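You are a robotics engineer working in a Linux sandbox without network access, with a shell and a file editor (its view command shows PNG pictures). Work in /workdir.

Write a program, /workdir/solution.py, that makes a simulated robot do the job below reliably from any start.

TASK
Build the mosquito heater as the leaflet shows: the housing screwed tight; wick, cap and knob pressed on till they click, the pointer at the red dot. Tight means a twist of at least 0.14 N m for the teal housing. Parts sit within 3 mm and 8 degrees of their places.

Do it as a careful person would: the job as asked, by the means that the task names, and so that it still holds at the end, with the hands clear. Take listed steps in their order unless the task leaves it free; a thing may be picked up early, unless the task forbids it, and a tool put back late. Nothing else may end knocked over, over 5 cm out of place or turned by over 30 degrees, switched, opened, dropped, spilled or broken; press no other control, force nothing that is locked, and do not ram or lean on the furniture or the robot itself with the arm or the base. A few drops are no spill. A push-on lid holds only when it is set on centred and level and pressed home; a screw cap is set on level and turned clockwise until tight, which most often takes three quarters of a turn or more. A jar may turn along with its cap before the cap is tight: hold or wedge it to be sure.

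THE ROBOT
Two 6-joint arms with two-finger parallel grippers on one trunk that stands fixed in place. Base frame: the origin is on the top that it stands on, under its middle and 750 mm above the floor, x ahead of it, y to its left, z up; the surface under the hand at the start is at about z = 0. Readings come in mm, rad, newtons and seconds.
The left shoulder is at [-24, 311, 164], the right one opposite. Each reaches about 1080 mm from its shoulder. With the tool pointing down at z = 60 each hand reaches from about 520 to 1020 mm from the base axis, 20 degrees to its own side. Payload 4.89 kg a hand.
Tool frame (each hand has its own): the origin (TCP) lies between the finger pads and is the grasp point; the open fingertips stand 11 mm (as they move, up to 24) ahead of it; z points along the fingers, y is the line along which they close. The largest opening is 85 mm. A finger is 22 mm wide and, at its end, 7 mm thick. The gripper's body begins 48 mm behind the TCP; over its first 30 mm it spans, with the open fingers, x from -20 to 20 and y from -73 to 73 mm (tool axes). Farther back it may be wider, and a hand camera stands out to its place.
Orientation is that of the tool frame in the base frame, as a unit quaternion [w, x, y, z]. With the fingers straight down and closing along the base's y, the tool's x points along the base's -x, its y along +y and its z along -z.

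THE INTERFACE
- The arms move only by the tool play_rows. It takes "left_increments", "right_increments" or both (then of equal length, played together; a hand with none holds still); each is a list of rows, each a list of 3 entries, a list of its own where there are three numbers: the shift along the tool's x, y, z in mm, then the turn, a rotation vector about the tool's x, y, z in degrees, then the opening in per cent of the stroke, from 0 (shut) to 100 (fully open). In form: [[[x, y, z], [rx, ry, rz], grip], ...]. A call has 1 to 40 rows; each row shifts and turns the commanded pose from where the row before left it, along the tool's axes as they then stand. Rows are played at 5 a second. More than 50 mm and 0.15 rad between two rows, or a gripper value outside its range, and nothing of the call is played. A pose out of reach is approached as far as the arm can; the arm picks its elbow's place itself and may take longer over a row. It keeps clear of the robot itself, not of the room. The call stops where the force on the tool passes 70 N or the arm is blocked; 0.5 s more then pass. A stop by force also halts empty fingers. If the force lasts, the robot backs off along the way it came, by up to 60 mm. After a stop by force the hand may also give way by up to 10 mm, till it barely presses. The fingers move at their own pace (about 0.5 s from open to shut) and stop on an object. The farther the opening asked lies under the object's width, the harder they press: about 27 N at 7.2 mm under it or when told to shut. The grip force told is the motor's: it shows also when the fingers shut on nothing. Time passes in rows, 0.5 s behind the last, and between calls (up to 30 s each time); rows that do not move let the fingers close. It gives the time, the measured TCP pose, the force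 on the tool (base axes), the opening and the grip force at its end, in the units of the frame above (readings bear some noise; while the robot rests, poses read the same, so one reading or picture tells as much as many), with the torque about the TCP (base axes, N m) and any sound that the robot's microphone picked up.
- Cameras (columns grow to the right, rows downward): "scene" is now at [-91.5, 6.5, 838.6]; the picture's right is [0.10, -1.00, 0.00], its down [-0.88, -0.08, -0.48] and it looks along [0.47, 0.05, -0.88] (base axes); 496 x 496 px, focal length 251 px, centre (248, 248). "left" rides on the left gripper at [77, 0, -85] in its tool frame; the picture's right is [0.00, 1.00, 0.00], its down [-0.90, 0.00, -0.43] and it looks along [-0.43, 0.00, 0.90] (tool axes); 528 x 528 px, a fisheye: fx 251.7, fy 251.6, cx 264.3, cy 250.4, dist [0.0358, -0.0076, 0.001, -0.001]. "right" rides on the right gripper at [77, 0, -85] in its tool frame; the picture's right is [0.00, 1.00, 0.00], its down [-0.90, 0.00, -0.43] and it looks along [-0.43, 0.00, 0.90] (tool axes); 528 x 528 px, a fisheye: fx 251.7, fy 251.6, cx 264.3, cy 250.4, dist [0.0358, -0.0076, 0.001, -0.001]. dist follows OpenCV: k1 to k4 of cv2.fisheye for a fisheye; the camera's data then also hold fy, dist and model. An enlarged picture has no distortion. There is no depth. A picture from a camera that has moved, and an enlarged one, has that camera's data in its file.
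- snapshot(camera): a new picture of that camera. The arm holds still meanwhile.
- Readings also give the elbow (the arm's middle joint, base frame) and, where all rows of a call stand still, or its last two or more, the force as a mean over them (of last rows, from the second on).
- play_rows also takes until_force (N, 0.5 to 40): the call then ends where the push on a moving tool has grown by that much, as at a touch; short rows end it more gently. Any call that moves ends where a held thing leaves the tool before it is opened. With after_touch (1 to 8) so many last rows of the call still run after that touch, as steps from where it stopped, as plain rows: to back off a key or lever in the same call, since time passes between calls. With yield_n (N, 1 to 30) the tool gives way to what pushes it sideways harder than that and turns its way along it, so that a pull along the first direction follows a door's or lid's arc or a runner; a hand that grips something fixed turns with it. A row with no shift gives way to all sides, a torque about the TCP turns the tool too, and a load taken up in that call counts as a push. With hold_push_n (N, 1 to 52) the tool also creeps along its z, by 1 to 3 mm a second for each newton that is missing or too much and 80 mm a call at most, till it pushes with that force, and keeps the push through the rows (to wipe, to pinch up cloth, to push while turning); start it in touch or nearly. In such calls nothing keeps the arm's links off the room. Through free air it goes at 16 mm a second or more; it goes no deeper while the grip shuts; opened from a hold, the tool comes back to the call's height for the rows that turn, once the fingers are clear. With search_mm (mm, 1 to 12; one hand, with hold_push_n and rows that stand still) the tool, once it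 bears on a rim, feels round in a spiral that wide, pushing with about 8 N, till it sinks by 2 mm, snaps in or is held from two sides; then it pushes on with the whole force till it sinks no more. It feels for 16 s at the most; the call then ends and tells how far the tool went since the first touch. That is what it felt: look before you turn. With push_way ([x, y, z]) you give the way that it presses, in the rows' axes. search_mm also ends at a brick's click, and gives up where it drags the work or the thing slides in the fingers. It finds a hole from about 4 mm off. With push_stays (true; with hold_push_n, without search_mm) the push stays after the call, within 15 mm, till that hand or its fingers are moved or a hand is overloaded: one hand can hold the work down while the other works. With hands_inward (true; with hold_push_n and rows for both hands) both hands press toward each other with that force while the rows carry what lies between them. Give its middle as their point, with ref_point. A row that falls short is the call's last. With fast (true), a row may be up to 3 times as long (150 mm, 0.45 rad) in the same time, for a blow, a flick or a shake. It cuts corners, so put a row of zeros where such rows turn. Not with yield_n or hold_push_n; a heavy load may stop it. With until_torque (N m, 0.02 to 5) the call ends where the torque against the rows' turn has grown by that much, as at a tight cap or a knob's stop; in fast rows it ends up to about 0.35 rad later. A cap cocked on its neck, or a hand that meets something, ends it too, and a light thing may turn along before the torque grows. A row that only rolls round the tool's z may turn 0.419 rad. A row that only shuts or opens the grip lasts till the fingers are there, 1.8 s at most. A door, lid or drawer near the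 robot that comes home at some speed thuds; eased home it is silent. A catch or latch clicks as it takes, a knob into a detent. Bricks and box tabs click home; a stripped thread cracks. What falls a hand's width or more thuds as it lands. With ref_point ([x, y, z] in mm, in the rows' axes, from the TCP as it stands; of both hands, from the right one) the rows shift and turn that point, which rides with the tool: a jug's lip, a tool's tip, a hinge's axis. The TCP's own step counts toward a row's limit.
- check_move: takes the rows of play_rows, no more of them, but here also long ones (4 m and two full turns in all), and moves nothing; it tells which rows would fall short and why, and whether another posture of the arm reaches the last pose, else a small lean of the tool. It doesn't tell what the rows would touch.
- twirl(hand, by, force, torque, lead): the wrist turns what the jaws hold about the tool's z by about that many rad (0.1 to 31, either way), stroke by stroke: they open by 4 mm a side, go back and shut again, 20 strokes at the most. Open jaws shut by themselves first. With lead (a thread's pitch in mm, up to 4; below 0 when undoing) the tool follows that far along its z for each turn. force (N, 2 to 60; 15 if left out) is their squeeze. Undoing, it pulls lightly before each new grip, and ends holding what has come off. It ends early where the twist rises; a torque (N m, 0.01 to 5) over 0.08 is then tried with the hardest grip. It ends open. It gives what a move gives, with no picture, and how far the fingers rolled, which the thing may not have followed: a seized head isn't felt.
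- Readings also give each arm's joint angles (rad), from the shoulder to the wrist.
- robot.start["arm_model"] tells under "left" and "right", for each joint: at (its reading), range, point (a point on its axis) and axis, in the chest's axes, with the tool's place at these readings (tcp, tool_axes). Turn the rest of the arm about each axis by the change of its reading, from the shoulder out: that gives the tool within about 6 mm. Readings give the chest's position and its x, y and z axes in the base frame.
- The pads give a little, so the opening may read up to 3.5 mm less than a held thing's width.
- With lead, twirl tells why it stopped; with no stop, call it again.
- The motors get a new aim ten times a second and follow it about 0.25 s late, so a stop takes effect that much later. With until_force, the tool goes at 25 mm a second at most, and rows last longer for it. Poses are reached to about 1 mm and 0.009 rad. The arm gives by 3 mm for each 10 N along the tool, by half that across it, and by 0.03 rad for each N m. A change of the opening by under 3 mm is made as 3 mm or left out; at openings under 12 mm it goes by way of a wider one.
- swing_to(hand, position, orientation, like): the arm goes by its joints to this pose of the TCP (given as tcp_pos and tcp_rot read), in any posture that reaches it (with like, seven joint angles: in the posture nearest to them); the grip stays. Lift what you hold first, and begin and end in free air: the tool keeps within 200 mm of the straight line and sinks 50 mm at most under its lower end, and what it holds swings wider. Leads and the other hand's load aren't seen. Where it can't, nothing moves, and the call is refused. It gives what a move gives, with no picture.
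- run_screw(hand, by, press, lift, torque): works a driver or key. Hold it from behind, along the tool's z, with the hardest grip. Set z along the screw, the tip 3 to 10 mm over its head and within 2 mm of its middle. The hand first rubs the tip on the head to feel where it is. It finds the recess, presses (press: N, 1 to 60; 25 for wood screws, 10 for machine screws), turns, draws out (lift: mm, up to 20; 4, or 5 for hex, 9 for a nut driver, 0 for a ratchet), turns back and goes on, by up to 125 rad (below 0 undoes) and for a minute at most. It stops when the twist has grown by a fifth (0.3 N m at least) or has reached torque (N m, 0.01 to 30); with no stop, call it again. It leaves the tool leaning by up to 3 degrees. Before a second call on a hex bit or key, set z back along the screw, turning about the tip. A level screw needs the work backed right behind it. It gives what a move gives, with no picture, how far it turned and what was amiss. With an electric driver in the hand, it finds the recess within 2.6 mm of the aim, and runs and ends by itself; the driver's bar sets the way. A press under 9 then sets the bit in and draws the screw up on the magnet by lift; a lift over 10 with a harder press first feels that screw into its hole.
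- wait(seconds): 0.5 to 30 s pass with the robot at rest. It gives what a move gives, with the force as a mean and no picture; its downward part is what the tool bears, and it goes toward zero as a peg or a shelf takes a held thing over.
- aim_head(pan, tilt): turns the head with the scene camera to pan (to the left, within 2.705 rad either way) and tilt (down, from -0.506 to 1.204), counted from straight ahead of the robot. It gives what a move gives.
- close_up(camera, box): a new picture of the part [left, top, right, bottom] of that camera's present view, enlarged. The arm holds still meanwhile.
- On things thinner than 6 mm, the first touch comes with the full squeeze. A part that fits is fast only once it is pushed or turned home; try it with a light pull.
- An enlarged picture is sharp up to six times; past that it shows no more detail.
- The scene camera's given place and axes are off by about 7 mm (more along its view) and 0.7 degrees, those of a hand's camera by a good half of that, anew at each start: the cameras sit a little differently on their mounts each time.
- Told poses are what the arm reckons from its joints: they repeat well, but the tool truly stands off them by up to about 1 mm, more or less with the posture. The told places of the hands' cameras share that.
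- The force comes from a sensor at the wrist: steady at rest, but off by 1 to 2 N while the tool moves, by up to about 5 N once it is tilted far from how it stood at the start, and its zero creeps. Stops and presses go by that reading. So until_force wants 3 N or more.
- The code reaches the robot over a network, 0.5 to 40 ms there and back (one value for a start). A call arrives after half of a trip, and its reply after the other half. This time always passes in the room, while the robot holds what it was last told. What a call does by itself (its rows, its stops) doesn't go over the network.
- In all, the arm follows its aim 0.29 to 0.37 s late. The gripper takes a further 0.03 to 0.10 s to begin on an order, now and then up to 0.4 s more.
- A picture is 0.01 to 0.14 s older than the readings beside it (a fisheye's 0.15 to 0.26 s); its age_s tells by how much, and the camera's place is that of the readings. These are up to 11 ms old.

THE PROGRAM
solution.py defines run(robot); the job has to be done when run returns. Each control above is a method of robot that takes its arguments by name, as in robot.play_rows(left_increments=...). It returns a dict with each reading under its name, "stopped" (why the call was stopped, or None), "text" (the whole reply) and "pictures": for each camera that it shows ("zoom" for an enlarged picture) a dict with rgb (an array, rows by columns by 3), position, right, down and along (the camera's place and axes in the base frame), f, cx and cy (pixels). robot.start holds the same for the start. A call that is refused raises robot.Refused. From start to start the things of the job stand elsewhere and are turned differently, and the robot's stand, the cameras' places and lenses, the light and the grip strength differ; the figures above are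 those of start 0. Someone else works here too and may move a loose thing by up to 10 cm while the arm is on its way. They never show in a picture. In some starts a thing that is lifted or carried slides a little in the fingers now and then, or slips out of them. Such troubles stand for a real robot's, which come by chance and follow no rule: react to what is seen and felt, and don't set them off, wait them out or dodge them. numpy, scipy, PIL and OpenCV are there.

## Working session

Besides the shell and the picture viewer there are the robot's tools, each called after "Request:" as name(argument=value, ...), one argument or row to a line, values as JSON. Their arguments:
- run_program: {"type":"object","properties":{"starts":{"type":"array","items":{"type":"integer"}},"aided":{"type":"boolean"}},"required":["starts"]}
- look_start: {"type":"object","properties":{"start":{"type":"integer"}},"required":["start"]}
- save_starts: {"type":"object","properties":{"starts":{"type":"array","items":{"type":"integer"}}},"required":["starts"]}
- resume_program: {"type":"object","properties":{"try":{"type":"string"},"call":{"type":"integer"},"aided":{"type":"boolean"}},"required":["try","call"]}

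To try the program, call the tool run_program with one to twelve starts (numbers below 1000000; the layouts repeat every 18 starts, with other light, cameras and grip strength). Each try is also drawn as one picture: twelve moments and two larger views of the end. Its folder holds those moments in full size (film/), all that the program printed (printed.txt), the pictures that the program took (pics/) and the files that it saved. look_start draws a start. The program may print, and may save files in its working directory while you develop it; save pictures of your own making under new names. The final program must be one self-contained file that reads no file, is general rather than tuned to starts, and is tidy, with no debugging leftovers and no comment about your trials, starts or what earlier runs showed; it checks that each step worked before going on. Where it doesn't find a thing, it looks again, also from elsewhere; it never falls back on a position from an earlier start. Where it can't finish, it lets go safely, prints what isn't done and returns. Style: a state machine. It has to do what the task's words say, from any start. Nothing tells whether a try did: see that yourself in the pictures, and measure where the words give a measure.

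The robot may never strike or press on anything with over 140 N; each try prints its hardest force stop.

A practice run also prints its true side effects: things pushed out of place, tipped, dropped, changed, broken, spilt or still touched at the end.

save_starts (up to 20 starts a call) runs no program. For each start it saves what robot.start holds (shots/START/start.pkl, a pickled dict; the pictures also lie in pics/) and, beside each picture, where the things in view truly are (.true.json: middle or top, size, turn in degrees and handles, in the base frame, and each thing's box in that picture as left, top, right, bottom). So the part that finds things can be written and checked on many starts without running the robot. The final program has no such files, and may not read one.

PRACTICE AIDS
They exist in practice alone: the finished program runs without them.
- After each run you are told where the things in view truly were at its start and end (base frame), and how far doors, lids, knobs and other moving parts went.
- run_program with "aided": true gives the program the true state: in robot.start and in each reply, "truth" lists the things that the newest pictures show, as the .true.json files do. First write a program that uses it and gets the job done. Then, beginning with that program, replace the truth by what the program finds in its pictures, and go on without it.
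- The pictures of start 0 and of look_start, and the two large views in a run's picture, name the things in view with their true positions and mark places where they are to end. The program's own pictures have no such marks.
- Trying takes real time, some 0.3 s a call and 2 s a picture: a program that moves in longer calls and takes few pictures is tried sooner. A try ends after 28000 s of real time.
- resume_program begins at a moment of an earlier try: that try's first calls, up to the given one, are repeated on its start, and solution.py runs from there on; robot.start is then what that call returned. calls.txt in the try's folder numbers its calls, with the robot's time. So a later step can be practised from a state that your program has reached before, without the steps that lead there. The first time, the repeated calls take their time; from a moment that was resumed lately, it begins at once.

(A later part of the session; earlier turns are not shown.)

Request:
run_program(
  starts=[308,312,313,314,315,316,317,318,319,320,321,322],
)

```text
start 308: the program ran to its end; ended at 575 s after 307 calls; force stops 0; side effects: none; picture: runs/034_start308/film.png
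truly, at the start (base frame, mm): heater foot middle [137.0, 17.0, 19.0], turned -96.0 degrees; yellow refill middle [34.0, 227.0, 33.0], turned -92.0 degrees; clay heating ring middle [42.0, -99.0, 10.0], turned 178.0 degrees; heat shield middle [42.0, -251.0, 14.0], turned -90.0 degrees; wick middle [32.0, 152.0, 48.0], turned -92.0 degrees; teal housing middle [109.0, 210.0, 42.0], turned -92.0 degrees; vented cap middle [117.0, -185.0, 20.0], turned -90.0 degrees; timer knob middle [117.0, -260.0, 13.0], turned -20.0 degrees; red t-shirt middle [552.0, 140.0, 23.0], its own corners (two of the hem, then the upper outer ends) [[636.0, 108.0, 7.0], [553.0, 95.0, 26.0], [521.0, 187.0, 6.0], [629.0, 24.0, 6.0]], the middle of its top edge [461.0, 146.0, 8.0], 25% lying open; laundry tray middle [560.0, -10.0, 20.0], turned -90.0 degrees; yellow long-sleeved t-shirt middle [565.0, -156.0, 24.0], its own corners (two of the hem, then the upper outer ends) [[627.0, -116.0, 9.0], [631.0, -157.0, 6.0], [601.0, -235.0, 8.0], [488.0, -148.0, 6.0]], the middle of its top edge [589.0, -239.0, 6.0], 18% lying open; heater leaflet middle [313.0, -8.0, 133.0], turned -89.0 degrees
truly, at the end (base frame, mm): heater foot middle [139.0, 17.0, 19.0], turned -96.0 degrees; teal housing middle [142.0, 51.0, 62.0], turned -92.0 degrees; vented cap middle [142.0, 51.0, 110.0], turned -59.0 degrees; timer knob middle [135.0, -23.0, 32.0], turned -95.0 degrees; heater leaflet middle [313.0, -8.0, 133.0], turned -89.0 degrees; heater parts tray middle [82.0, -216.0, 6.0], turned -90.0 degrees; refill tray middle [73.0, 192.0, 27.0], turned -92.0 degrees
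The heater is built.

start 312: the program ran to its end; ended at 539 s after 312 calls; force stops 0; side effects: none; picture: runs/034_start312/film.png
truly, at the start (base frame, mm): heater foot middle [125.0, -22.0, 19.0], turned -90.0 degrees; yellow refill middle [33.0, 264.0, 33.0], turned -96.0 degrees; clay heating ring middle [32.0, -162.0, 13.0], turned -91.0 degrees; heat shield middle [31.0, -237.0, 14.0], turned -91.0 degrees; teal housing middle [106.0, 241.0, 42.0], turned -96.0 degrees; vented cap middle [107.0, -173.0, 20.0], turned -91.0 degrees; timer knob middle [106.0, -248.0, 13.0], turned -21.0 degrees; yellow long-sleeved t-shirt middle [565.0, -156.0, 24.0], its own corners (two of the hem, then the upper outer ends) [[627.0, -116.0, 9.0], [631.0, -157.0, 6.0], [601.0, -235.0, 8.0], [488.0, -148.0, 6.0]], the middle of its top edge [589.0, -239.0, 6.0], 18% lying open; laundry tray middle [560.0, -10.0, 20.0], turned -90.0 degrees; red t-shirt middle [552.0, 140.0, 23.0], its own corners (two of the hem, then the upper outer ends) [[636.0, 108.0, 7.0], [553.0, 95.0, 26.0], [521.0, 187.0, 6.0], [629.0, 24.0, 6.0]], the middle of its top edge [461.0, 146.0, 8.0], 25% lying open; heater leaflet middle [309.0, -1.0, 133.0], turned -90.0 degrees
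truly, at the end (base frame, mm): heater foot middle [125.0, -23.0, 19.0], turned -92.0 degrees; teal housing middle [126.0, 11.0, 62.0], turned -97.0 degrees; vented cap middle [126.0, 11.0, 110.0], turned -121.0 degrees; timer knob middle [123.0, -63.0, 32.0], turned -93.0 degrees; heater leaflet middle [309.0, -1.0, 133.0], turned -90.0 degrees; heater parts tray middle [71.0, -203.0, 6.0], turned -91.0 degrees; refill tray middle [70.0, 225.0, 27.0], turned -96.0 degrees
The heater is built.

start 313: the program ran to its end; ended at 579 s after 331 calls; force stops 0; side effects: none; picture: runs/034_start313/film.png
truly, at the start (base frame, mm): heater foot middle [125.0, -9.0, 19.0], turned -89.0 degrees; yellow refill middle [0.0, 232.0, 33.0], turned -90.0 degrees; clay heating ring middle [16.0, -158.0, 13.0], turned -94.0 degrees; heat shield middle [11.0, -233.0, 14.0], turned -94.0 degrees; wick middle [0.0, 157.0, 48.0], turned -90.0 degrees; teal housing middle [75.0, 217.0, 42.0], turned -90.0 degrees; vented cap middle [91.0, -173.0, 20.0], turned -94.0 degrees; timer knob middle [86.0, -248.0, 13.0], turned -24.0 degrees; heater leaflet middle [310.0, -10.0, 133.0], turned -90.0 degrees; folded teal t-shirt middle [305.0, -598.0, 31.0], turned -89.0 degrees; folded teal t-shirt middle [314.0, -593.0, 10.0], turned -91.0 degrees; laundry tray middle [560.0, -10.0, 20.0], turned -90.0 degrees; yellow long-sleeved t-shirt middle [565.0, -156.0, 24.0], its own corners (two of the hem, then the upper outer ends) [[627.0, -116.0, 9.0], [631.0, -156.0, 6.0], [601.0, -235.0, 8.0], [488.0, -148.0, 6.0]], the middle of its top edge [589.0, -238.0, 6.0], 18% lying open; red t-shirt middle [552.0, 140.0, 23.0], its own corners (two of the hem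, then the upper outer ends) [[636.0, 108.0, 7.0], [553.0, 95.0, 26.0], [521.0, 188.0, 6.0], [629.0, 24.0, 6.0]], the middle of its top edge [461.0, 146.0, 8.0], 25% lying open
truly, at the end (base frame, mm): heater foot middle [124.0, -6.0, 19.0], turned -91.0 degrees; yellow refill middle [125.0, 28.0, 52.0], turned -62.0 degrees; clay heating ring middle [125.0, 28.0, 107.0], turned -94.0 degrees; heat shield middle [125.0, 28.0, 108.0], turned -124.0 degrees; teal housing middle [125.0, 28.0, 62.0], turned -92.0 degrees; vented cap middle [125.0, 28.0, 110.0], turned -49.0 degrees; timer knob middle [123.0, -46.0, 32.0], turned -91.0 degrees; heater leaflet middle [310.0, -10.0, 133.0], turned -90.0 degrees; heater parts tray middle [54.0, -201.0, 6.0], turned -94.0 degrees; refill tray middle [40.0, 197.0, 27.0], turned -90.0 degrees
refill, approach: it is not where it was seen
The heater is built.

start 314: the program ran to its end; ended at 514 s after 293 calls; force stops 0; side effects: none; picture: runs/034_start314/film.png
truly, at the start (base frame, mm): heater foot middle [130.0, -32.0, 19.0], turned -89.0 degrees; yellow refill middle [73.0, 243.0, 33.0], turned -90.0 degrees; clay heating ring middle [10.0, -184.0, 13.0], turned -90.0 degrees; heat shield middle [10.0, -259.0, 14.0], turned -90.0 degrees; teal housing middle [148.0, 227.0, 42.0], turned -90.0 degrees; vented cap middle [85.0, -194.0, 20.0], turned -90.0 degrees; timer knob middle [85.0, -269.0, 13.0], turned -20.0 degrees; heater leaflet middle [310.0, -10.0, 133.0], turned -90.0 degrees; yellow long-sleeved t-shirt middle [565.0, -156.0, 24.0], its own corners (two of the hem, then the upper outer ends) [[627.0, -116.0, 9.0], [631.0, -156.0, 6.0], [601.0, -235.0, 8.0],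 [488.0, -148.0, 6.0]], the middle of its top edge [589.0, -238.0, 6.0], 18% lying open; laundry tray middle [560.0, -10.0, 20.0], turned -90.0 degrees; red t-shirt middle [552.0, 140.0, 23.0], its own corners (two of the hem, then the upper outer ends) [[636.0, 108.0, 7.0], [553.0, 95.0, 26.0], [521.0, 188.0, 6.0], [629.0, 24.0, 6.0]], the middle of its top edge [461.0, 146.0, 8.0], 25% lying open; folded teal t-shirt middle [305.0, -598.0, 31.0], turned -89.0 degrees; folded teal t-shirt middle [314.0, -593.0, 10.0], turned -91.0 degrees
truly, at the end (base frame, mm): heater foot middle [127.0, -31.0, 19.0], turned -92.0 degrees; teal housing middle [128.0, 3.0, 62.0], turned -138.0 degrees; vented cap middle [128.0, 3.0, 110.0], turned -127.0 degrees; timer knob middle [125.0, -71.0, 32.0], turned -92.0 degrees; heater leaflet middle [310.0, -10.0, 133.0], turned -90.0 degrees; heater parts tray middle [50.0, -224.0, 6.0], turned -90.0 degrees; refill tray middle [112.0, 207.0, 27.0], turned -90.0 degrees
housing, approach: it is not where it was seen
The heater is built.

start 315: the program ran to its end; ended at 561 s after 309 calls; force stops 0; side effects: none; picture: runs/034_start315/film.png
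truly, at the start (base frame, mm): heater foot middle [126.0, -18.0, 19.0], turned -100.0 degrees; yellow refill middle [33.0, 243.0, 33.0], turned -103.0 degrees; clay heating ring middle [35.0, -156.0, 13.0], turned -88.0 degrees; heat shield middle [11.0, -216.0, 14.0], turned -12.0 degrees; teal housing middle [102.0, 212.0, 42.0], turned -103.0 degrees; vented cap middle [110.0, -164.0, 20.0], turned -88.0 degrees; timer knob middle [113.0, -239.0, 13.0], turned -18.0 degrees; folded teal t-shirt middle [305.0, -598.0, 31.0], turned -89.0 degrees; laundry tray middle [560.0, -10.0, 20.0], turned -90.0 degrees; folded teal t-shirt middle [314.0, -593.0, 10.0], turned -91.0 degrees; red t-shirt middle [552.0, 140.0, 23.0], its own corners (two of the hem, then the upper outer ends) [[636.0, 108.0, 7.0], [553.0, 95.0, 26.0], [521.0, 188.0, 6.0], [629.0, 24.0, 6.0]], the middle of its top edge [461.0, 146.0, 8.0], 25% lying open; yellow long-sleeved t-shirt middle [565.0, -156.0, 24.0], its own corners (two of the hem, then the upper outer ends) [[627.0, -116.0, 9.0], [631.0, -156.0, 6.0], [601.0, -235.0, 8.0], [488.0, -148.0, 6.0]], the middle of its top edge [589.0, -238.0, 6.0], 18% lying open; heater leaflet middle [310.0, -10.0, 133.0], turned -90.0 degrees
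truly, at the end (base frame, mm): heater foot middle [127.0, -20.0, 19.0], turned -96.0 degrees; teal housing middle [131.0, 14.0, 62.0], turned -99.0 degrees; vented cap middle [131.0, 14.0, 110.0], turned -58.0 degrees; timer knob middle [123.0, -59.0, 32.0], turned -96.0 degrees; heater leaflet middle [310.0, -10.0, 133.0], turned -90.0 degrees; heater parts tray middle [76.0, -195.0, 6.0], turned -88.0 degrees; refill tray middle [64.0, 200.0, 27.0], turned -103.0 degrees
The heater is built.

start 316: the program ran to its end; ended at 520 s after 284 calls; force stops 0; side effects: none; picture: runs/034_start316/film.png
truly, at the start (base frame, mm): heater foot middle [136.0, -11.0, 19.0], turned -90.0 degrees; yellow refill middle [61.0, 242.0, 33.0], turned -100.0 degrees; clay heating ring middle [111.0, -109.0, 8.0], turned 88.0 degrees; heat shield middle [50.0, -245.0, 14.0], turned -90.0 degrees; teal housing middle [132.0, 215.0, 42.0], turned -100.0 degrees; vented cap middle [125.0, -180.0, 20.0], turned -90.0 degrees; timer knob middle [125.0, -255.0, 13.0], turned -20.0 degrees; red t-shirt middle [552.0, 140.0, 23.0], its own corners (two of the hem, then the upper outer ends) [[636.0, 108.0, 7.0], [553.0, 95.0, 26.0], [521.0, 188.0, 6.0], [629.0, 24.0, 6.0]], the middle of its top edge [461.0, 146.0, 8.0], 25% lying open; laundry tray middle [560.0, -10.0, 20.0], turned -90.0 degrees; yellow long-sleeved t-shirt middle [565.0, -156.0, 24.0], its own corners (two of the hem, then the upper outer ends) [[627.0, -116.0, 9.0], [631.0, -156.0, 6.0], [601.0, -235.0, 8.0], [488.0, -148.0, 6.0]], the middle of its top edge [589.0, -238.0, 6.0], 18% lying open; heater leaflet middle [312.0, -8.0, 133.0], turned -89.0 degrees; folded teal t-shirt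 middle [305.0, -598.0, 31.0], turned -89.0 degrees; heater parts tray middle [90.0, -210.0, 6.0], turned -90.0 degrees; folded teal t-shirt middle [314.0, -593.0, 10.0], turned -91.0 degrees
truly, at the end (base frame, mm): heater foot middle [132.0, -10.0, 19.0], turned -96.0 degrees; teal housing middle [135.0, 24.0, 62.0], turned -106.0 degrees; vented cap middle [135.0, 24.0, 110.0], turned -60.0 degrees; timer knob middle [128.0, -49.0, 32.0], turned -95.0 degrees; heater leaflet middle [312.0, -8.0, 133.0], turned -89.0 degrees; heater parts tray middle [90.0, -210.0, 6.0], turned -90.0 degrees; refill tray middle [94.0, 201.0, 27.0], turned -100.0 degrees
The heater is built.

start 317: the program ran to its end; ended at 519 s after 290 calls; force stops 0; side effects: none; picture: runs/034_start317/film.png
truly, at the start (base frame, mm): heater foot middle [117.0, -13.0, 19.0], turned -87.0 degrees; yellow refill middle [50.0, 242.0, 33.0], turned -100.0 degrees; clay heating ring middle [5.0, -151.0, 13.0], turned -89.0 degrees; heat shield middle [6.0, -226.0, 14.0], turned -89.0 degrees; wick middle [37.0, 168.0, 48.0], turned -100.0 degrees; teal housing middle [121.0, 214.0, 42.0], turned -100.0 degrees; vented cap middle [80.0, -160.0, 20.0], turned -89.0 degrees; timer knob middle [81.0, -235.0, 13.0], turned -19.0 degrees; heater leaflet middle [310.0, -10.0, 133.0], turned -90.0 degrees; folded teal t-shirt middle [305.0, -598.0, 31.0], turned -89.0 degrees; folded teal t-shirt middle [314.0, -593.0, 10.0], turned -91.0 degrees; laundry tray middle [560.0, -10.0, 20.0], turned -90.0 degrees; yellow long-sleeved t-shirt middle [565.0, -156.0, 24.0], its own corners (two of the hem, then the upper outer ends) [[627.0, -116.0, 9.0], [631.0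, -156.0, 6.0], [601.0, -235.0, 8.0], [488.0, -148.0, 6.0]], the middle of its top edge [589.0, -238.0, 6.0], 18% lying open; red t-shirt middle [552.0, 140.0, 23.0], its own corners (two of the hem, then the upper outer ends) [[636.0, 108.0, 7.0], [553.0, 95.0, 26.0], [521.0, 188.0, 6.0], [629.0, 24.0, 6.0]], the middle of its top edge [461.0, 146.0, 8.0], 25% lying open
truly, at the end (base frame, mm): heater foot middle [141.0, -14.0, 19.0], turned -87.0 degrees; yellow refill middle [140.0, 20.0, 52.0], turned -55.0 degrees; clay heating ring middle [141.0, 20.0, 107.0], turned -134.0 degrees; heat shield middle [140.0, 21.0, 108.0], turned -119.0 degrees; wick middle [140.0, 20.0, 74.0], turned -103.0 degrees; teal housing middle [140.0, 20.0, 62.0], turned -100.0 degrees; vented cap middle [140.0, 20.0, 110.0], turned -126.0 degrees; timer knob middle [143.0, -54.0, 32.0], turned -88.0 degrees; heater leaflet middle [310.0, -10.0, 133.0], turned -90.0 degrees; heater parts tray middle [45.0, -191.0, 6.0], turned -89.0 degrees; refill tray middle [83.0, 201.0, 27.0], turned -100.0 degrees
The heater is built.

start 318: the simulator could not run this start; take another

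start 319: the program ran to its end; ended at 506 s after 293 calls; force stops 0; side effects: none; picture: runs/034_start319/film.png
truly, at the start (base frame, mm): heater foot middle [102.0, 1.0, 19.0], turned -85.0 degrees; yellow refill middle [7.0, 233.0, 33.0], turned -91.0 degrees; clay heating ring middle [33.0, -186.0, 13.0], turned -87.0 degrees; heat shield middle [37.0, -261.0, 14.0], turned -87.0 degrees; teal housing middle [81.0, 216.0, 42.0], turned -91.0 degrees; vented cap middle [108.0, -192.0, 20.0], turned -87.0 degrees; timer knob middle [112.0, -267.0, 13.0], turned -17.0 degrees; laundry tray middle [560.0, -10.0, 20.0], turned -90.0 degrees; yellow long-sleeved t-shirt middle [565.0, -156.0, 24.0], its own corners (two of the hem, then the upper outer ends) [[627.0, -116.0, 9.0], [631.0, -156.0, 6.0], [601.0, -235.0, 8.0], [488.0, -148.0, 6.0]], the middle of its top edge [589.0, -238.0, 6.0], 18% lying open; folded teal t-shirt middle [305.0, -598.0, 31.0], turned -89.0 degrees; folded teal t-shirt middle [314.0, -593.0, 10.0], turned -91.0 degrees; red t-shirt middle [552.0, 140.0, 23.0], its own corners (two of the hem, then the upper outer ends) [[636.0, 108.0, 7.0], [553.0, 95.0, 26.0], [521.0, 188.0, 6.0], [629.0, 24.0, 6.0]], the middle of its top edge [461.0, 146.0, 8.0], 25% lying open; heater leaflet middle [310.0, -10.0, 133.0], turned -90.0 degrees
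truly, at the end (base frame, mm): heater foot middle [138.0, 15.0, 19.0], turned -84.0 degrees; teal housing middle [134.0, 49.0, 62.0], turned -95.0 degrees; vented cap middle [134.0, 49.0, 110.0], turned -132.0 degrees; timer knob middle [142.0, -25.0, 32.0], turned -84.0 degrees; heater leaflet middle [310.0, -10.0, 133.0], turned -90.0 degrees; heater parts tray middle [75.0, -224.0, 6.0], turned -87.0 degrees; refill tray middle [46.0, 197.0, 27.0], turned -91.0 degrees
The heater is built.

start 320: the program ran to its end; ended at 491 s after 277 calls; force stops 0; side effects: none; picture: runs/034_start320/film.png
truly, at the start (base frame, mm): heater foot middle [139.0, 17.0, 19.0], turned -94.0 degrees; yellow refill middle [57.0, 263.0, 33.0], turned -93.0 degrees; clay heating ring middle [0.0, -170.0, 13.0], turned -92.0 degrees; heat shield middle [-3.0, -245.0, 14.0], turned -92.0 degrees; teal housing middle [131.0, 244.0, 42.0], turned -93.0 degrees; vented cap middle [75.0, -184.0, 20.0], turned -92.0 degrees; timer knob middle [72.0, -259.0, 13.0], turned -22.0 degrees; laundry tray middle [560.0, -10.0, 20.0], turned -90.0 degrees; red t-shirt middle [552.0, 140.0, 23.0], its own corners (two of the hem, then the upper outer ends) [[636.0, 108.0, 7.0], [553.0, 95.0, 26.0], [521.0, 188.0, 6.0], [629.0, 24.0, 6.0]], the middle of its top edge [461.0, 146.0, 8.0], 25% lying open; yellow long-sleeved t-shirt middle [565.0, -156.0, 24.0], its own corners (two of the hem, then the upper outer ends) [[627.0, -116.0, 9.0], [631.0, -156.0, 6.0], [601.0, -235.0, 8.0], [488.0, -148.0, 6.0]], the middle of its top edge [589.0, -238.0, 6.0], 18% lying open; heater leaflet middle [311.0, -9.0, 133.0], turned -90.0 degrees; folded teal t-shirt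 middle [305.0, -598.0, 31.0], turned -89.0 degrees; folded teal t-shirt middle [314.0, -593.0, 10.0], turned -91.0 degrees
truly, at the end (base frame, mm): heater foot middle [139.0, 18.0, 19.0], turned -95.0 degrees; teal housing middle [142.0, 52.0, 62.0], turned -94.0 degrees; vented cap middle [142.0, 52.0, 110.0], turned -47.0 degrees; timer knob middle [135.0, -22.0, 32.0], turned -94.0 degrees; heater leaflet middle [311.0, -9.0, 133.0], turned -90.0 degrees; heater parts tray middle [39.0, -212.0, 6.0], turned -92.0 degrees; refill tray middle [95.0, 226.0, 27.0], turned -93.0 degrees
The heater is built.

start 321: the program ran to its end; ended at 562 s after 323 calls; force stops 0; side effects: none; picture: runs/034_start321/film.png
truly, at the start (base frame, mm): heater foot middle [142.0, -22.0, 19.0], turned -91.0 degrees; yellow refill middle [12.0, 227.0, 33.0], turned -96.0 degrees; clay heating ring middle [13.0, -197.0, 13.0], turned -87.0 degrees; heat shield middle [18.0, -272.0, 14.0], turned -87.0 degrees; wick middle [4.0, 153.0, 48.0], turned -96.0 degrees; teal housing middle [85.0, 204.0, 42.0], turned -96.0 degrees; vented cap middle [89.0, -203.0, 20.0], turned -87.0 degrees; timer knob middle [93.0, -278.0, 13.0], turned -17.0 degrees; heater leaflet middle [310.0, -10.0, 133.0], turned -90.0 degrees; folded teal t-shirt middle [305.0, -598.0, 31.0], turned -89.0 degrees; folded teal t-shirt middle [314.0, -593.0, 10.0], turned -91.0 degrees; yellow long-sleeved t-shirt middle [565.0, -156.0, 24.0], its own corners (two of the hem, then the upper outer ends) [[627.0, -116.0, 9.0], [631.0, -156.0, 6.0], [601.0, -235.0, 8.0], [488.0, -148.0, 6.0]], the middle of its top edge [589.0, -238.0, 6.0], 18% lying open; laundry tray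 middle [560.0, -10.0, 20.0], turned -90.0 degrees; red t-shirt middle [552.0, 140.0, 23.0], its own corners (two of the hem, then the upper outer ends) [[636.0, 108.0, 7.0], [553.0, 95.0, 26.0], [521.0, 188.0, 6.0], [629.0, 24.0, 6.0]], the middle of its top edge [461.0, 146.0, 8.0], 25% lying open
truly, at the end (base frame, mm): heater foot middle [139.0, -21.0, 19.0], turned -98.0 degrees; yellow refill middle [145.0, 13.0, 52.0], turned -73.0 degrees; clay heating ring middle [145.0, 13.0, 107.0], turned -132.0 degrees; heat shield middle [144.0, 13.0, 108.0], turned 124.0 degrees; teal housing middle [144.0, 13.0, 62.0], turned -103.0 degrees; vented cap middle [144.0, 13.0, 110.0], turned -132.0 degrees; timer knob middle [134.0, -60.0, 32.0], turned -98.0 degrees; heater leaflet middle [310.0, -10.0, 133.0], turned -90.0 degrees; heater parts tray middle [56.0, -235.0, 6.0], turned -87.0 degrees; refill tray middle [48.0, 188.0, 27.0], turned -96.0 degrees
knob, approach: it is not where it was seen
The heater is built.

start 322: the program ran to its end; ended at 538 s after 316 calls; force stops 0; side effects: none; picture: runs/034_start322/film.png
truly, at the start (base frame, mm): heater foot middle [106.0, -18.0, 19.0], turned -90.0 degrees; yellow refill middle [68.0, 207.0, 33.0], turned -90.0 degrees; clay heating ring middle [13.0, -202.0, 13.0], turned -87.0 degrees; heat shield middle [17.0, -277.0, 14.0], turned -87.0 degrees; teal housing middle [143.0, 193.0, 42.0], turned -90.0 degrees; vented cap middle [88.0, -208.0, 20.0], turned -87.0 degrees; timer knob middle [92.0, -283.0, 13.0], turned -17.0 degrees; heater leaflet middle [310.0, -10.0, 133.0], turned -90.0 degrees; folded teal t-shirt middle [305.0, -598.0, 31.0], turned -89.0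 degrees; laundry tray middle [560.0, -10.0, 20.0], turned -90.0 degrees; yellow long-sleeved t-shirt middle [565.0, -156.0, 24.0], its own corners (two of the hem, then the upper outer ends) [[627.0, -116.0, 9.0], [631.0, -156.0, 6.0], [601.0, -235.0, 8.0], [488.0, -148.0, 6.0]], the middle of its top edge [589.0, -238.0, 6.0], 18% lying open; folded teal t-shirt middle [314.0, -593.0, 10.0], turned -91.0 degrees; red t-shirt middle [552.0, 140.0, 23.0], its own corners (two of the hem, then the upper outer ends) [[636.0, 108.0, 7.0], [553.0, 95.0, 26.0], [521.0, 188.0, 6.0], [629.0, 24.0, 6.0]], the middle of its top edge [461.0, 146.0, 8.0], 25% lying open
truly, at the end (base frame, mm): heater foot middle [133.0, -18.0, 19.0], turned -92.0 degrees; teal housing middle [134.0, 16.0, 62.0], turned -92.0 degrees; vented cap middle [134.0, 16.0, 110.0], turned -57.0 degrees; timer knob middle [131.0, -58.0, 32.0], turned -91.0 degrees; heater leaflet middle [310.0, -10.0, 133.0], turned -90.0 degrees; heater parts tray middle [55.0, -240.0, 6.0], turned -87.0 degrees; refill tray middle [108.0, 173.0, 27.0], turned -90.0 degrees
housing, approach: it is not where it was seen
The heater is built.
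```

```bash
cd /workdir && rm -rf src_v4 && cp -r src src_v4 && cat src/[a-e]_*.py > final_v3.py
```

```text
(no output)
```

Request:
run_program(
  starts=[1001,2002,3003,4004,5005,6006,7007,8008,9009,10010,11011,12012],
)

```text
start 1001: the program ran to its end; ended at 528 s after 292 calls; force stops 0; side effects: none; picture: runs/035_start1001/film.png
truly, at the start (base frame, mm): heater foot middle [117.0, -13.0, 19.0], turned -87.0 degrees; clay heating ring middle [5.0, -151.0, 13.0], turned -89.0 degrees; heat shield middle [6.0, -226.0, 14.0], turned -89.0 degrees; wick middle [37.0, 168.0, 48.0], turned -100.0 degrees; teal housing middle [121.0, 214.0, 42.0], turned -100.0 degrees; vented cap middle [80.0, -160.0, 20.0], turned -89.0 degrees; timer knob middle [81.0, -235.0, 13.0], turned -19.0 degrees; folded teal t-shirt middle [305.0, -598.0, 31.0], turned -89.0 degrees; folded teal t-shirt middle [314.0, -593.0, 10.0], turned -91.0 degrees; laundry tray middle [560.0, -10.0, 20.0], turned -90.0 degrees; yellow long-sleeved t-shirt middle [565.0, -156.0, 24.0], its own corners (two of the hem, then the upper outer ends) [[627.0, -116.0, 9.0], [631.0, -156.0, 6.0], [601.0, -235.0, 8.0], [488.0, -148.0, 6.0]], the middle of its top edge [589.0, -238.0, 6.0], 18% lying open; red t-shirt middle [552.0, 140.0, 23.0], its own corners (two of the hem, then the upper outer ends) [[636.0, 108.0, 7.0], [553.0, 95.0, 26.0], [521.0, 188.0, 6.0], [629.0, 24.0, 6.0]], the middle of its top edge [461.0, 146.0, 8.0], 25% lying open; heater leaflet middle [310.0, -10.0, 133.0], turned -90.0 degrees
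truly, at the end (base frame, mm): heater foot middle [136.0, -10.0, 19.0], turned -88.0 degrees; clay heating ring middle [135.0, 24.0, 107.0], turned -134.0 degrees; teal housing middle [135.0, 24.0, 62.0], turned -101.0 degrees; vented cap middle [135.0, 24.0, 110.0], turned -59.0 degrees; timer knob middle [138.0, -50.0, 32.0], turned -87.0 degrees; heater leaflet middle [310.0, -10.0, 133.0], turned -90.0 degrees; heater parts tray middle [45.0, -191.0, 6.0], turned -89.0 degrees; refill tray middle [83.0, 201.0, 27.0], turned -100.0 degrees
The heater is built.

start 2002: the program ran to its end; ended at 561 s after 304 calls; force stops 0; side effects: none; picture: runs/035_start2002/film.png
truly, at the start (base frame, mm): heater foot middle [109.0, -23.0, 19.0], turned -105.0 degrees; yellow refill middle [6.0, 256.0, 33.0], turned -95.0 degrees; clay heating ring middle [52.0, -181.0, 13.0], turned -88.0 degrees; teal housing middle [79.0, 234.0, 42.0], turned -95.0 degrees; vented cap middle [127.0, -189.0, 20.0], turned -88.0 degrees; timer knob middle [129.0, -264.0, 13.0], turned -18.0 degrees; heater leaflet middle [309.0, -1.0, 133.0], turned -90.0 degrees; laundry tray middle [560.0, -10.0, 20.0], turned -90.0 degrees; yellow long-sleeved t-shirt middle [565.0, -156.0, 24.0], its own corners (two of the hem, then the upper outer ends) [[627.0, -116.0, 9.0], [631.0, -157.0, 6.0], [601.0, -235.0, 8.0], [488.0, -148.0, 6.0]], the middle of its top edge [589.0, -239.0, 6.0], 18% lying open; red t-shirt middle [552.0, 140.0, 23.0], its own corners (two of the hem, then the upper outer ends) [[636.0, 108.0, 7.0], [553.0, 95.0, 26.0], [521.0, 187.0, 6.0], [629.0, 24.0, 6.0]], the middle of its top edge [461.0, 146.0, 8.0], 25% lying open
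truly, at the end (base frame, mm): heater foot middle [127.0, -22.0, 19.0], turned -108.0 degrees; teal housing middle [137.0, 10.0, 62.0], turned -115.0 degrees; vented cap middle [137.0, 10.0, 110.0], turned -58.0 degrees; timer knob middle [115.0, -60.0, 32.0], turned -108.0 degrees; heater leaflet middle [309.0, -1.0, 133.0], turned -90.0 degrees; heater parts tray middle [93.0, -220.0, 6.0], turned -88.0 degrees; refill tray middle [42.0, 218.0, 27.0], turned -95.0 degrees
housing, approach: it is not where it was seen
The heater is built.

start 3003: the program ran to its end; ended at 516 s after 287 calls; force stops 0; side effects: none; picture: runs/035_start3003/film.png
truly, at the start (base frame, mm): heater foot middle [142.0, -22.0, 19.0], turned -91.0 degrees; yellow refill middle [12.0, 227.0, 33.0], turned -96.0 degrees; clay heating ring middle [13.0, -197.0, 13.0], turned -87.0 degrees; heat shield middle [18.0, -272.0, 14.0], turned -87.0 degrees; wick middle [4.0, 153.0, 48.0], turned -96.0 degrees; teal housing middle [85.0, 204.0, 42.0], turned -96.0 degrees; vented cap middle [89.0, -203.0, 20.0], turned -87.0 degrees; timer knob middle [93.0, -278.0, 13.0], turned -17.0 degrees; heater leaflet middle [310.0, -10.0, 133.0], turned -90.0 degrees; laundry tray middle [560.0, -10.0, 20.0], turned -90.0 degrees; red t-shirt middle [552.0, 140.0, 23.0], its own corners (two of the hem, then the upper outer ends) [[636.0, 108.0, 7.0], [553.0, 95.0, 26.0], [521.0, 188.0, 6.0], [629.0, 24.0, 6.0]], the middle of its top edge [461.0, 146.0, 8.0], 25% lying open; yellow long-sleeved t-shirt middle [565.0, -156.0, 24.0], its own corners (two of the hem, then the upper outer ends) [[627.0, -116.0, 9.0], [631.0, -156.0, 6.0], [601.0, -235.0, 8.0],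 [488.0, -148.0, 6.0]], the middle of its top edge [589.0, -238.0, 6.0], 18% lying open; folded teal t-shirt middle [305.0, -598.0, 31.0], turned -89.0 degrees; folded teal t-shirt middle [314.0, -593.0, 10.0], turned -91.0 degrees
truly, at the end (base frame, mm): heater foot middle [140.0, -22.0, 19.0], turned -96.0 degrees; clay heating ring middle [144.0, 12.0, 107.0], turned -41.0 degrees; teal housing middle [144.0, 12.0, 62.0], turned -105.0 degrees; vented cap middle [144.0, 12.0, 110.0], turned -57.0 degrees; timer knob middle [136.0, -61.0, 32.0], turned -96.0 degrees; heater leaflet middle [310.0, -10.0, 133.0], turned -90.0 degrees; heater parts tray middle [56.0, -235.0, 6.0], turned -87.0 degrees; refill tray middle [48.0, 188.0, 27.0], turned -96.0 degrees
The heater is built.

start 4004: the program ran to its end; ended at 522 s after 289 calls; force stops 0; side effects: none; picture: runs/035_start4004/film.png
truly, at the start (base frame, mm): heater foot middle [130.0, -32.0, 19.0], turned -89.0 degrees; clay heating ring middle [10.0, -184.0, 13.0], turned -90.0 degrees; heat shield middle [10.0, -259.0, 14.0], turned -90.0 degrees; wick middle [72.0, 168.0, 48.0], turned -90.0 degrees; teal housing middle [148.0, 227.0, 42.0], turned -90.0 degrees; vented cap middle [85.0, -194.0, 20.0], turned -90.0 degrees; timer knob middle [85.0, -269.0, 13.0], turned -20.0 degrees; heater leaflet middle [310.0, -10.0, 133.0], turned -90.0 degrees; yellow long-sleeved t-shirt middle [565.0, -156.0, 24.0], its own corners (two of the hem, then the upper outer ends) [[627.0, -116.0, 9.0], [631.0, -156.0, 6.0], [601.0, -235.0, 8.0], [488.0, -148.0, 6.0]], the middle of its top edge [589.0, -238.0, 6.0], 18% lying open; laundry tray middle [560.0, -10.0,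 20.0], turned -90.0 degrees; folded teal t-shirt middle [305.0, -598.0, 31.0], turned -89.0 degrees; folded teal t-shirt middle [314.0, -593.0, 10.0], turned -91.0 degrees; red t-shirt middle [552.0, 140.0, 23.0], its own corners (two of the hem, then the upper outer ends) [[636.0, 108.0, 7.0], [553.0, 95.0, 26.0], [521.0, 188.0, 6.0], [629.0, 24.0, 6.0]], the middle of its top edge [461.0, 146.0, 8.0], 25% lying open
truly, at the end (base frame, mm): heater foot middle [127.0, -32.0, 19.0], turned -92.0 degrees; teal housing middle [128.0, 2.0, 62.0], turned -94.0 degrees; vented cap middle [128.0, 2.0, 110.0], turned -135.0 degrees; timer knob middle [125.0, -72.0, 32.0], turned -93.0 degrees; heater leaflet middle [310.0, -10.0, 133.0], turned -90.0 degrees; heater parts tray middle [50.0, -224.0, 6.0], turned -90.0 degrees; refill tray middle [112.0, 208.0, 27.0], turned -90.0 degrees
shield, approach: it is not where it was seen
The heater is built.

start 5005: the program ran to its end; ended at 534 s after 290 calls; force stops 0; side effects: none; picture: runs/035_start5005/film.png
truly, at the start (base frame, mm): heater foot middle [130.0, 13.0, 19.0], turned -96.0 degrees; yellow refill middle [30.0, 251.0, 33.0], turned -104.0 degrees; clay heating ring middle [37.0, -157.0, 13.0], turned -93.0 degrees; heat shield middle [33.0, -232.0, 14.0], turned -93.0 degrees; teal housing middle [99.0, 218.0, 42.0], turned -104.0 degrees; vented cap middle [111.0, -171.0, 20.0], turned -93.0 degrees; timer knob middle [108.0, -246.0, 13.0], turned -23.0 degrees; red t-shirt middle [552.0, 140.0, 23.0], its own corners (two of the hem, then the upper outer ends) [[636.0, 108.0, 7.0], [553.0, 95.0, 26.0], [521.0, 188.0, 6.0], [629.0, 24.0, 6.0]], the middle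 of its top edge [461.0, 146.0, 8.0], 25% lying open; laundry tray middle [560.0, -10.0, 20.0], turned -90.0 degrees; folded teal t-shirt middle [305.0, -598.0, 31.0], turned -89.0 degrees; folded teal t-shirt middle [314.0, -593.0, 10.0], turned -91.0 degrees; heater leaflet middle [310.0, -10.0, 133.0], turned -90.0 degrees; yellow long-sleeved t-shirt middle [565.0, -156.0, 24.0], its own corners (two of the hem, then the upper outer ends) [[627.0, -116.0, 9.0], [631.0, -156.0, 6.0], [601.0, -235.0, 8.0], [488.0, -148.0, 6.0]], the middle of its top edge [589.0, -238.0, 6.0], 18% lying open
truly, at the end (base frame, mm): heater foot middle [131.0, 15.0, 19.0], turned -98.0 degrees; teal housing middle [136.0, 48.0, 62.0], turned -106.0 degrees; vented cap middle [136.0, 48.0, 110.0], turned -48.0 degrees; timer knob middle [125.0, -25.0, 32.0], turned -98.0 degrees; heater leaflet middle [310.0, -10.0, 133.0], turned -90.0 degrees; heater parts tray middle [75.0, -199.0, 6.0], turned -93.0 degrees; refill tray middle [60.0, 207.0, 27.0], turned -104.0 degrees
shield, approach: it is not where it was seen
The heater is built.

start 6006: the program ran to its end; ended at 544 s after 301 calls; force stops 0; side effects: none; picture: runs/035_start6006/film.png
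truly, at the start (base frame, mm): heater foot middle [121.0, 15.0, 19.0], turned -90.0 degrees; yellow refill middle [28.0, 221.0, 33.0], turned -89.0 degrees; clay heating ring middle [61.0, -149.0, 13.0], turned -95.0 degrees; heat shield middle [55.0, -223.0, 14.0], turned -95.0 degrees; wick middle [29.0, 146.0, 48.0], turned -89.0 degrees; teal housing middle [103.0, 206.0, 42.0], turned -89.0 degrees; vented cap middle [135.0, -165.0, 20.0], turned -95.0 degrees; timer knob middle [128.0, -239.0, 13.0], turned -25.0 degrees; red t-shirt middle [552.0, 140.0, 23.0], its own corners (two of the hem, then the upper outer ends) [[636.0, 108.0, 7.0], [553.0, 95.0, 26.0], [521.0, 188.0, 6.0], [629.0, 24.0, 6.0]], the middle of its top edge [461.0, 146.0, 8.0], 25% lying open; laundry tray middle [560.0, -10.0, 20.0], turned -90.0 degrees; heater leaflet middle [310.0, -10.0, 133.0], turned -90.0 degrees; yellow long-sleeved t-shirt middle [565.0, -156.0, 24.0], its own corners (two of the hem, then the upper outer ends) [[627.0, -116.0, 9.0], [631.0, -156.0, 6.0], [601.0, -235.0, 8.0], [488.0, -148.0, 6.0]], the middle of its top edge [589.0, -238.0, 6.0], 18% lying open; folded teal t-shirt middle [305.0, -598.0, 31.0], turned -89.0 degrees; folded teal t-shirt middle [314.0, -593.0, 10.0], turned -91.0 degrees; heater parts tray middle [97.0, -192.0, 6.0], turned -95.0 degrees
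truly, at the end (base frame, mm): heater foot middle [125.0, 13.0, 19.0], turned -88.0 degrees; teal housing middle [124.0, 47.0, 62.0], turned -87.0 degrees; vented cap middle [124.0, 47.0, 110.0], turned -124.0 degrees; timer knob middle [127.0, -27.0, 32.0], turned -88.0 degrees; heater leaflet middle [310.0, -10.0, 133.0], turned -90.0 degrees; heater parts tray middle [97.0, -192.0, 6.0], turned -95.0 degrees; refill tray middle [68.0, 186.0, 27.0], turned -89.0 degrees
The heater is built.

start 7007: the program ran to its end; ended at 524 s after 298 calls; force stops 0; side effects: none; picture: runs/035_start7007/film.png
truly, at the start (base frame, mm): heater foot middle [113.0, -7.0, 19.0], turned -89.0 degrees; yellow refill middle [28.0, 239.0, 33.0], turned -92.0 degrees; clay heating ring middle [5.0, -199.0, 13.0], turned -83.0 degrees; heat shield middle [14.0, -274.0, 14.0], turned -83.0 degrees; teal housing middle [102.0, 222.0, 42.0], turned -92.0 degrees; vented cap middle [81.0, -200.0, 20.0], turned -83.0 degrees; timer knob middle [89.0, -275.0, 13.0], turned -13.0 degrees; heater leaflet middle [310.0, -10.0, 133.0], turned -90.0 degrees; yellow long-sleeved t-shirt middle [565.0, -156.0, 24.0], its own corners (two of the hem, then the upper outer ends) [[627.0, -116.0, 9.0], [631.0, -156.0, 6.0], [601.0, -235.0, 8.0], [488.0, -148.0, 6.0]], the middle of its top edge [589.0, -238.0, 6.0], 18% lying open; laundry tray middle [560.0, -10.0, 20.0], turned -90.0 degrees; folded teal t-shirt middle [305.0, -598.0, 31.0], turned -89.0 degrees; folded teal t-shirt middle [314.0, -593.0, 10.0], turned -91.0 degrees; red t-shirt middle [552.0, 140.0, 23.0], its own corners (two of the hem, then the upper outer ends) [[636.0, 108.0, 7.0],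 [553.0, 95.0, 26.0], [521.0, 188.0, 6.0], [629.0, 24.0, 6.0]], the middle of its top edge [461.0, 146.0, 8.0], 25% lying open
truly, at the end (base frame, mm): heater foot middle [137.0, 5.0, 19.0], turned -89.0 degrees; teal housing middle [137.0, 39.0, 62.0], turned -95.0 degrees; vented cap middle [137.0, 39.0, 110.0], turned -127.0 degrees; timer knob middle [138.0, -35.0, 32.0], turned -91.0 degrees; heater leaflet middle [310.0, -10.0, 133.0], turned -90.0 degrees; heater parts tray middle [49.0, -234.0, 6.0], turned -83.0 degrees; refill tray middle [67.0, 203.0, 27.0], turned -92.0 degrees
The heater is built.

start 8008: the program ran to its end; ended at 547 s after 300 calls; force stops 0; side effects: none; picture: runs/035_start8008/film.png
truly, at the start (base frame, mm): heater foot middle [106.0, -18.0, 19.0], turned -90.0 degrees; yellow refill middle [68.0, 207.0, 33.0], turned -90.0 degrees; heat shield middle [17.0, -277.0, 14.0], turned -87.0 degrees; teal housing middle [143.0, 193.0, 42.0], turned -90.0 degrees; vented cap middle [88.0, -208.0, 20.0], turned -87.0 degrees; timer knob middle [92.0, -283.0, 13.0], turned -17.0 degrees; heater leaflet middle [310.0, -10.0, 133.0], turned -90.0 degrees; folded teal t-shirt middle [305.0, -598.0, 31.0], turned -89.0 degrees; laundry tray middle [560.0, -10.0, 20.0], turned -90.0 degrees; folded teal t-shirt middle [314.0, -593.0, 10.0], turned -91.0 degrees; yellow long-sleeved t-shirt middle [565.0, -156.0, 24.0], its own corners (two of the hem, then the upper outer ends) [[627.0, -116.0, 9.0], [631.0, -156.0, 6.0], [601.0, -235.0, 8.0], [488.0, -148.0, 6.0]], the middle of its top edge [589.0, -238.0, 6.0], 18% lying open; red t-shirt middle [552.0, 140.0, 23.0], its own corners (two of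 the hem, then the upper outer ends) [[636.0, 108.0, 7.0], [553.0, 95.0, 26.0], [521.0, 188.0, 6.0], [629.0, 24.0, 6.0]], the middle of its top edge [461.0, 146.0, 8.0], 25% lying open
truly, at the end (base frame, mm): heater foot middle [134.0, -17.0, 19.0], turned -96.0 degrees; teal housing middle [138.0, 17.0, 62.0], turned -95.0 degrees; vented cap middle [138.0, 17.0, 110.0], turned -57.0 degrees; timer knob middle [130.0, -56.0, 32.0], turned -96.0 degrees; heater leaflet middle [310.0, -10.0, 133.0], turned -90.0 degrees; heater parts tray middle [55.0, -240.0, 6.0], turned -87.0 degrees; refill tray middle [108.0, 172.0, 27.0], turned -90.0 degrees
The heater is built.

start 9009: the program ran to its end; ended at 583 s after 302 calls; force stops 0; side effects: none; picture: runs/035_start9009/film.png
truly, at the start (base frame, mm): heater foot middle [126.0, -18.0, 19.0], turned -100.0 degrees; yellow refill middle [33.0, 243.0, 33.0], turned -103.0 degrees; clay heating ring middle [35.0, -156.0, 13.0], turned -88.0 degrees; heat shield middle [11.0, -216.0, 14.0], turned -12.0 degrees; teal housing middle [102.0, 212.0, 42.0], turned -103.0 degrees; vented cap middle [110.0, -164.0, 20.0], turned -88.0 degrees; timer knob middle [113.0, -239.0, 13.0], turned -18.0 degrees; laundry tray middle [560.0, -10.0, 20.0], turned -90.0 degrees; red t-shirt middle [552.0, 140.0, 23.0], its own corners (two of the hem, then the upper outer ends) [[636.0, 108.0, 7.0], [553.0, 95.0, 26.0], [521.0, 188.0, 6.0], [629.0, 24.0, 6.0]], the middle of its top edge [461.0, 146.0, 8.0], 25% lying open; folded teal t-shirt middle [305.0, -598.0, 31.0], turned -89.0 degrees; yellow long-sleeved t-shirt middle [565.0, -156.0, 24.0], its own corners (two of the hem,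 then the upper outer ends) [[627.0, -116.0, 9.0], [631.0, -156.0, 6.0], [601.0, -235.0, 8.0], [488.0, -148.0, 6.0]], the middle of its top edge [589.0, -238.0, 6.0], 18% lying open; folded teal t-shirt middle [314.0, -593.0, 10.0], turned -91.0 degrees; heater leaflet middle [310.0, -10.0, 133.0], turned -90.0 degrees
truly, at the end (base frame, mm): heater foot middle [125.0, -16.0, 19.0], turned -102.0 degrees; teal housing middle [132.0, 17.0, 62.0], turned -106.0 degrees; vented cap middle [132.0, 17.0, 110.0], turned -57.0 degrees; timer knob middle [116.0, -55.0, 32.0], turned -102.0 degrees; heater leaflet middle [310.0, -10.0, 133.0], turned -90.0 degrees; heater parts tray middle [76.0, -195.0, 6.0], turned -88.0 degrees; refill tray middle [64.0, 200.0, 27.0], turned -103.0 degrees
The heater is built.

start 10010: the program ran to its end; ended at 595 s after 318 calls; force stops 0; side effects: none; picture: runs/035_start10010/film.png
truly, at the start (base frame, mm): heater foot middle [137.0, 17.0, 19.0], turned -96.0 degrees; yellow refill middle [34.0, 227.0, 33.0], turned -92.0 degrees; clay heating ring middle [42.0, -99.0, 10.0], turned 178.0 degrees; heat shield middle [42.0, -251.0, 14.0], turned -90.0 degrees; teal housing middle [109.0, 210.0, 42.0], turned -92.0 degrees; vented cap middle [117.0, -185.0, 20.0], turned -90.0 degrees; timer knob middle [117.0, -260.0, 13.0], turned -20.0 degrees; red t-shirt middle [552.0, 140.0, 23.0], its own corners (two of the hem, then the upper outer ends) [[636.0, 108.0, 7.0], [553.0, 95.0, 26.0], [521.0, 187.0, 6.0], [629.0, 24.0, 6.0]], the middle of its top edge [461.0, 146.0, 8.0], 25% lying open; laundry tray middle [560.0, -10.0, 20.0], turned -90.0 degrees; yellow long-sleeved t-shirt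 middle [565.0, -156.0, 24.0], its own corners (two of the hem, then the upper outer ends) [[627.0, -116.0, 9.0], [631.0, -157.0, 6.0], [601.0, -235.0, 8.0], [488.0, -148.0, 6.0]], the middle of its top edge [589.0, -239.0, 6.0], 18% lying open; heater leaflet middle [310.0, -10.0, 133.0], turned -90.0 degrees; folded teal t-shirt middle [305.0, -598.0, 31.0], turned -89.0 degrees; folded teal t-shirt middle [313.0, -593.0, 10.0], turned -91.0 degrees
truly, at the end (base frame, mm): heater foot middle [136.0, 19.0, 19.0], turned -97.0 degrees; teal housing middle [141.0, 53.0, 62.0], turned -94.0 degrees; vented cap middle [141.0, 53.0, 110.0], turned -60.0 degrees; timer knob middle [131.0, -21.0, 32.0], turned -97.0 degrees; heater leaflet middle [310.0, -10.0, 133.0], turned -90.0 degrees; heater parts tray middle [82.0, -216.0, 6.0], turned -90.0 degrees; refill tray middle [74.0, 192.0, 27.0], turned -92.0 degrees
housing, approach: it is not where it was seen
The heater is built.

start 11011: the program ran to its end; ended at 533 s after 292 calls; force stops 0; side effects: none; picture: runs/035_start11011/film.png
truly, at the start (base frame, mm): heater foot middle [102.0, 1.0, 19.0], turned -85.0 degrees; yellow refill middle [7.0, 233.0, 33.0], turned -91.0 degrees; clay heating ring middle [33.0, -186.0, 13.0], turned -87.0 degrees; heat shield middle [37.0, -261.0, 14.0], turned -87.0 degrees; wick middle [5.0, 158.0, 48.0], turned -91.0 degrees; teal housing middle [81.0, 216.0, 42.0], turned -91.0 degrees; vented cap middle [108.0, -192.0, 20.0], turned -87.0 degrees; timer knob middle [112.0, -267.0, 13.0], turned -17.0 degrees; heater leaflet middle [309.0, -4.0, 133.0], turned -90.0 degrees; yellow long-sleeved t-shirt middle [565.0, -156.0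, 24.0], its own corners (two of the hem, then the upper outer ends) [[627.0, -116.0, 9.0], [631.0, -156.0, 6.0], [601.0, -235.0, 8.0], [488.0, -148.0, 6.0]], the middle of its top edge [589.0, -238.0, 6.0], 18% lying open; laundry tray middle [560.0, -10.0, 20.0], turned -90.0 degrees; heater parts tray middle [75.0, -224.0, 6.0], turned -87.0 degrees; red t-shirt middle [552.0, 140.0, 23.0], its own corners (two of the hem, then the upper outer ends) [[636.0, 108.0, 7.0], [553.0, 95.0, 26.0], [521.0, 188.0, 6.0], [629.0, 24.0, 6.0]], the middle of its top edge [461.0, 146.0, 8.0], 25% lying open; folded teal t-shirt middle [305.0, -598.0, 31.0], turned -89.0 degrees; folded teal t-shirt middle [314.0, -593.0, 10.0], turned -91.0 degrees
truly, at the end (base frame, mm): heater foot middle [138.0, 1.0, 19.0], turned -85.0 degrees; yellow refill middle [136.0, 35.0, 52.0], turned -62.0 degrees; clay heating ring middle [136.0, 34.0, 107.0], turned -132.0 degrees; heat shield middle [136.0, 34.0, 108.0], turned -57.0 degrees; teal housing middle [135.0, 34.0, 62.0], turned -92.0 degrees; vented cap middle [135.0, 34.0, 110.0], turned -132.0 degrees; timer knob middle [141.0, -39.0, 32.0], turned -85.0 degrees; heater leaflet middle [309.0, -4.0, 133.0], turned -90.0 degrees; heater parts tray middle [75.0, -224.0, 6.0], turned -87.0 degrees; refill tray middle [46.0, 197.0, 27.0], turned -91.0 degrees
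The heater is built.

start 12012: the program ran to its end; ended at 613 s after 333 calls; force stops 0; side effects: none; picture: runs/035_start12012/film.png
truly, at the start (base frame, mm): heater foot middle [125.0, -22.0, 19.0], turned -90.0 degrees; yellow refill middle [33.0, 264.0, 33.0], turned -96.0 degrees; heat shield middle [31.0, -237.0, 14.0], turned -91.0 degrees; teal housing middle [106.0, 241.0, 42.0], turned -96.0 degrees; vented cap middle [107.0, -173.0, 20.0], turned -91.0 degrees; timer knob middle [106.0, -248.0, 13.0], turned -21.0 degrees; yellow long-sleeved t-shirt middle [565.0, -156.0, 24.0], its own corners (two of the hem, then the upper outer ends) [[627.0, -116.0, 9.0], [631.0, -157.0, 6.0], [601.0, -235.0, 8.0], [488.0, -148.0, 6.0]], the middle of its top edge [589.0, -239.0, 6.0], 18% lying open; laundry tray middle [560.0, -10.0, 20.0], turned -90.0 degrees; red t-shirt middle [552.0, 140.0, 23.0], its own corners (two of the hem, then the upper outer ends) [[636.0, 108.0, 7.0], [553.0, 95.0, 26.0], [521.0, 187.0, 6.0], [629.0, 24.0, 6.0]], the middle of its top edge [461.0, 146.0, 8.0], 25% lying open; heater leaflet middle [309.0, -1.0, 133.0], turned -90.0 degrees
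truly, at the end (base frame, mm): heater foot middle [120.0, -19.0, 19.0], turned -93.0 degrees; teal housing middle [122.0, 15.0, 62.0], turned -99.0 degrees; vented cap middle [122.0, 15.0, 110.0], turned -121.0 degrees; timer knob middle [118.0, -59.0, 32.0], turned -93.0 degrees; heater leaflet middle [309.0, -1.0, 133.0], turned -90.0 degrees; heater parts tray middle [71.0, -203.0, 6.0], turned -91.0 degrees; refill tray middle [70.0, 225.0, 27.0], turned -96.0 degrees
knob, insert: there is no room to put it on as it is held
The heater is built.
```

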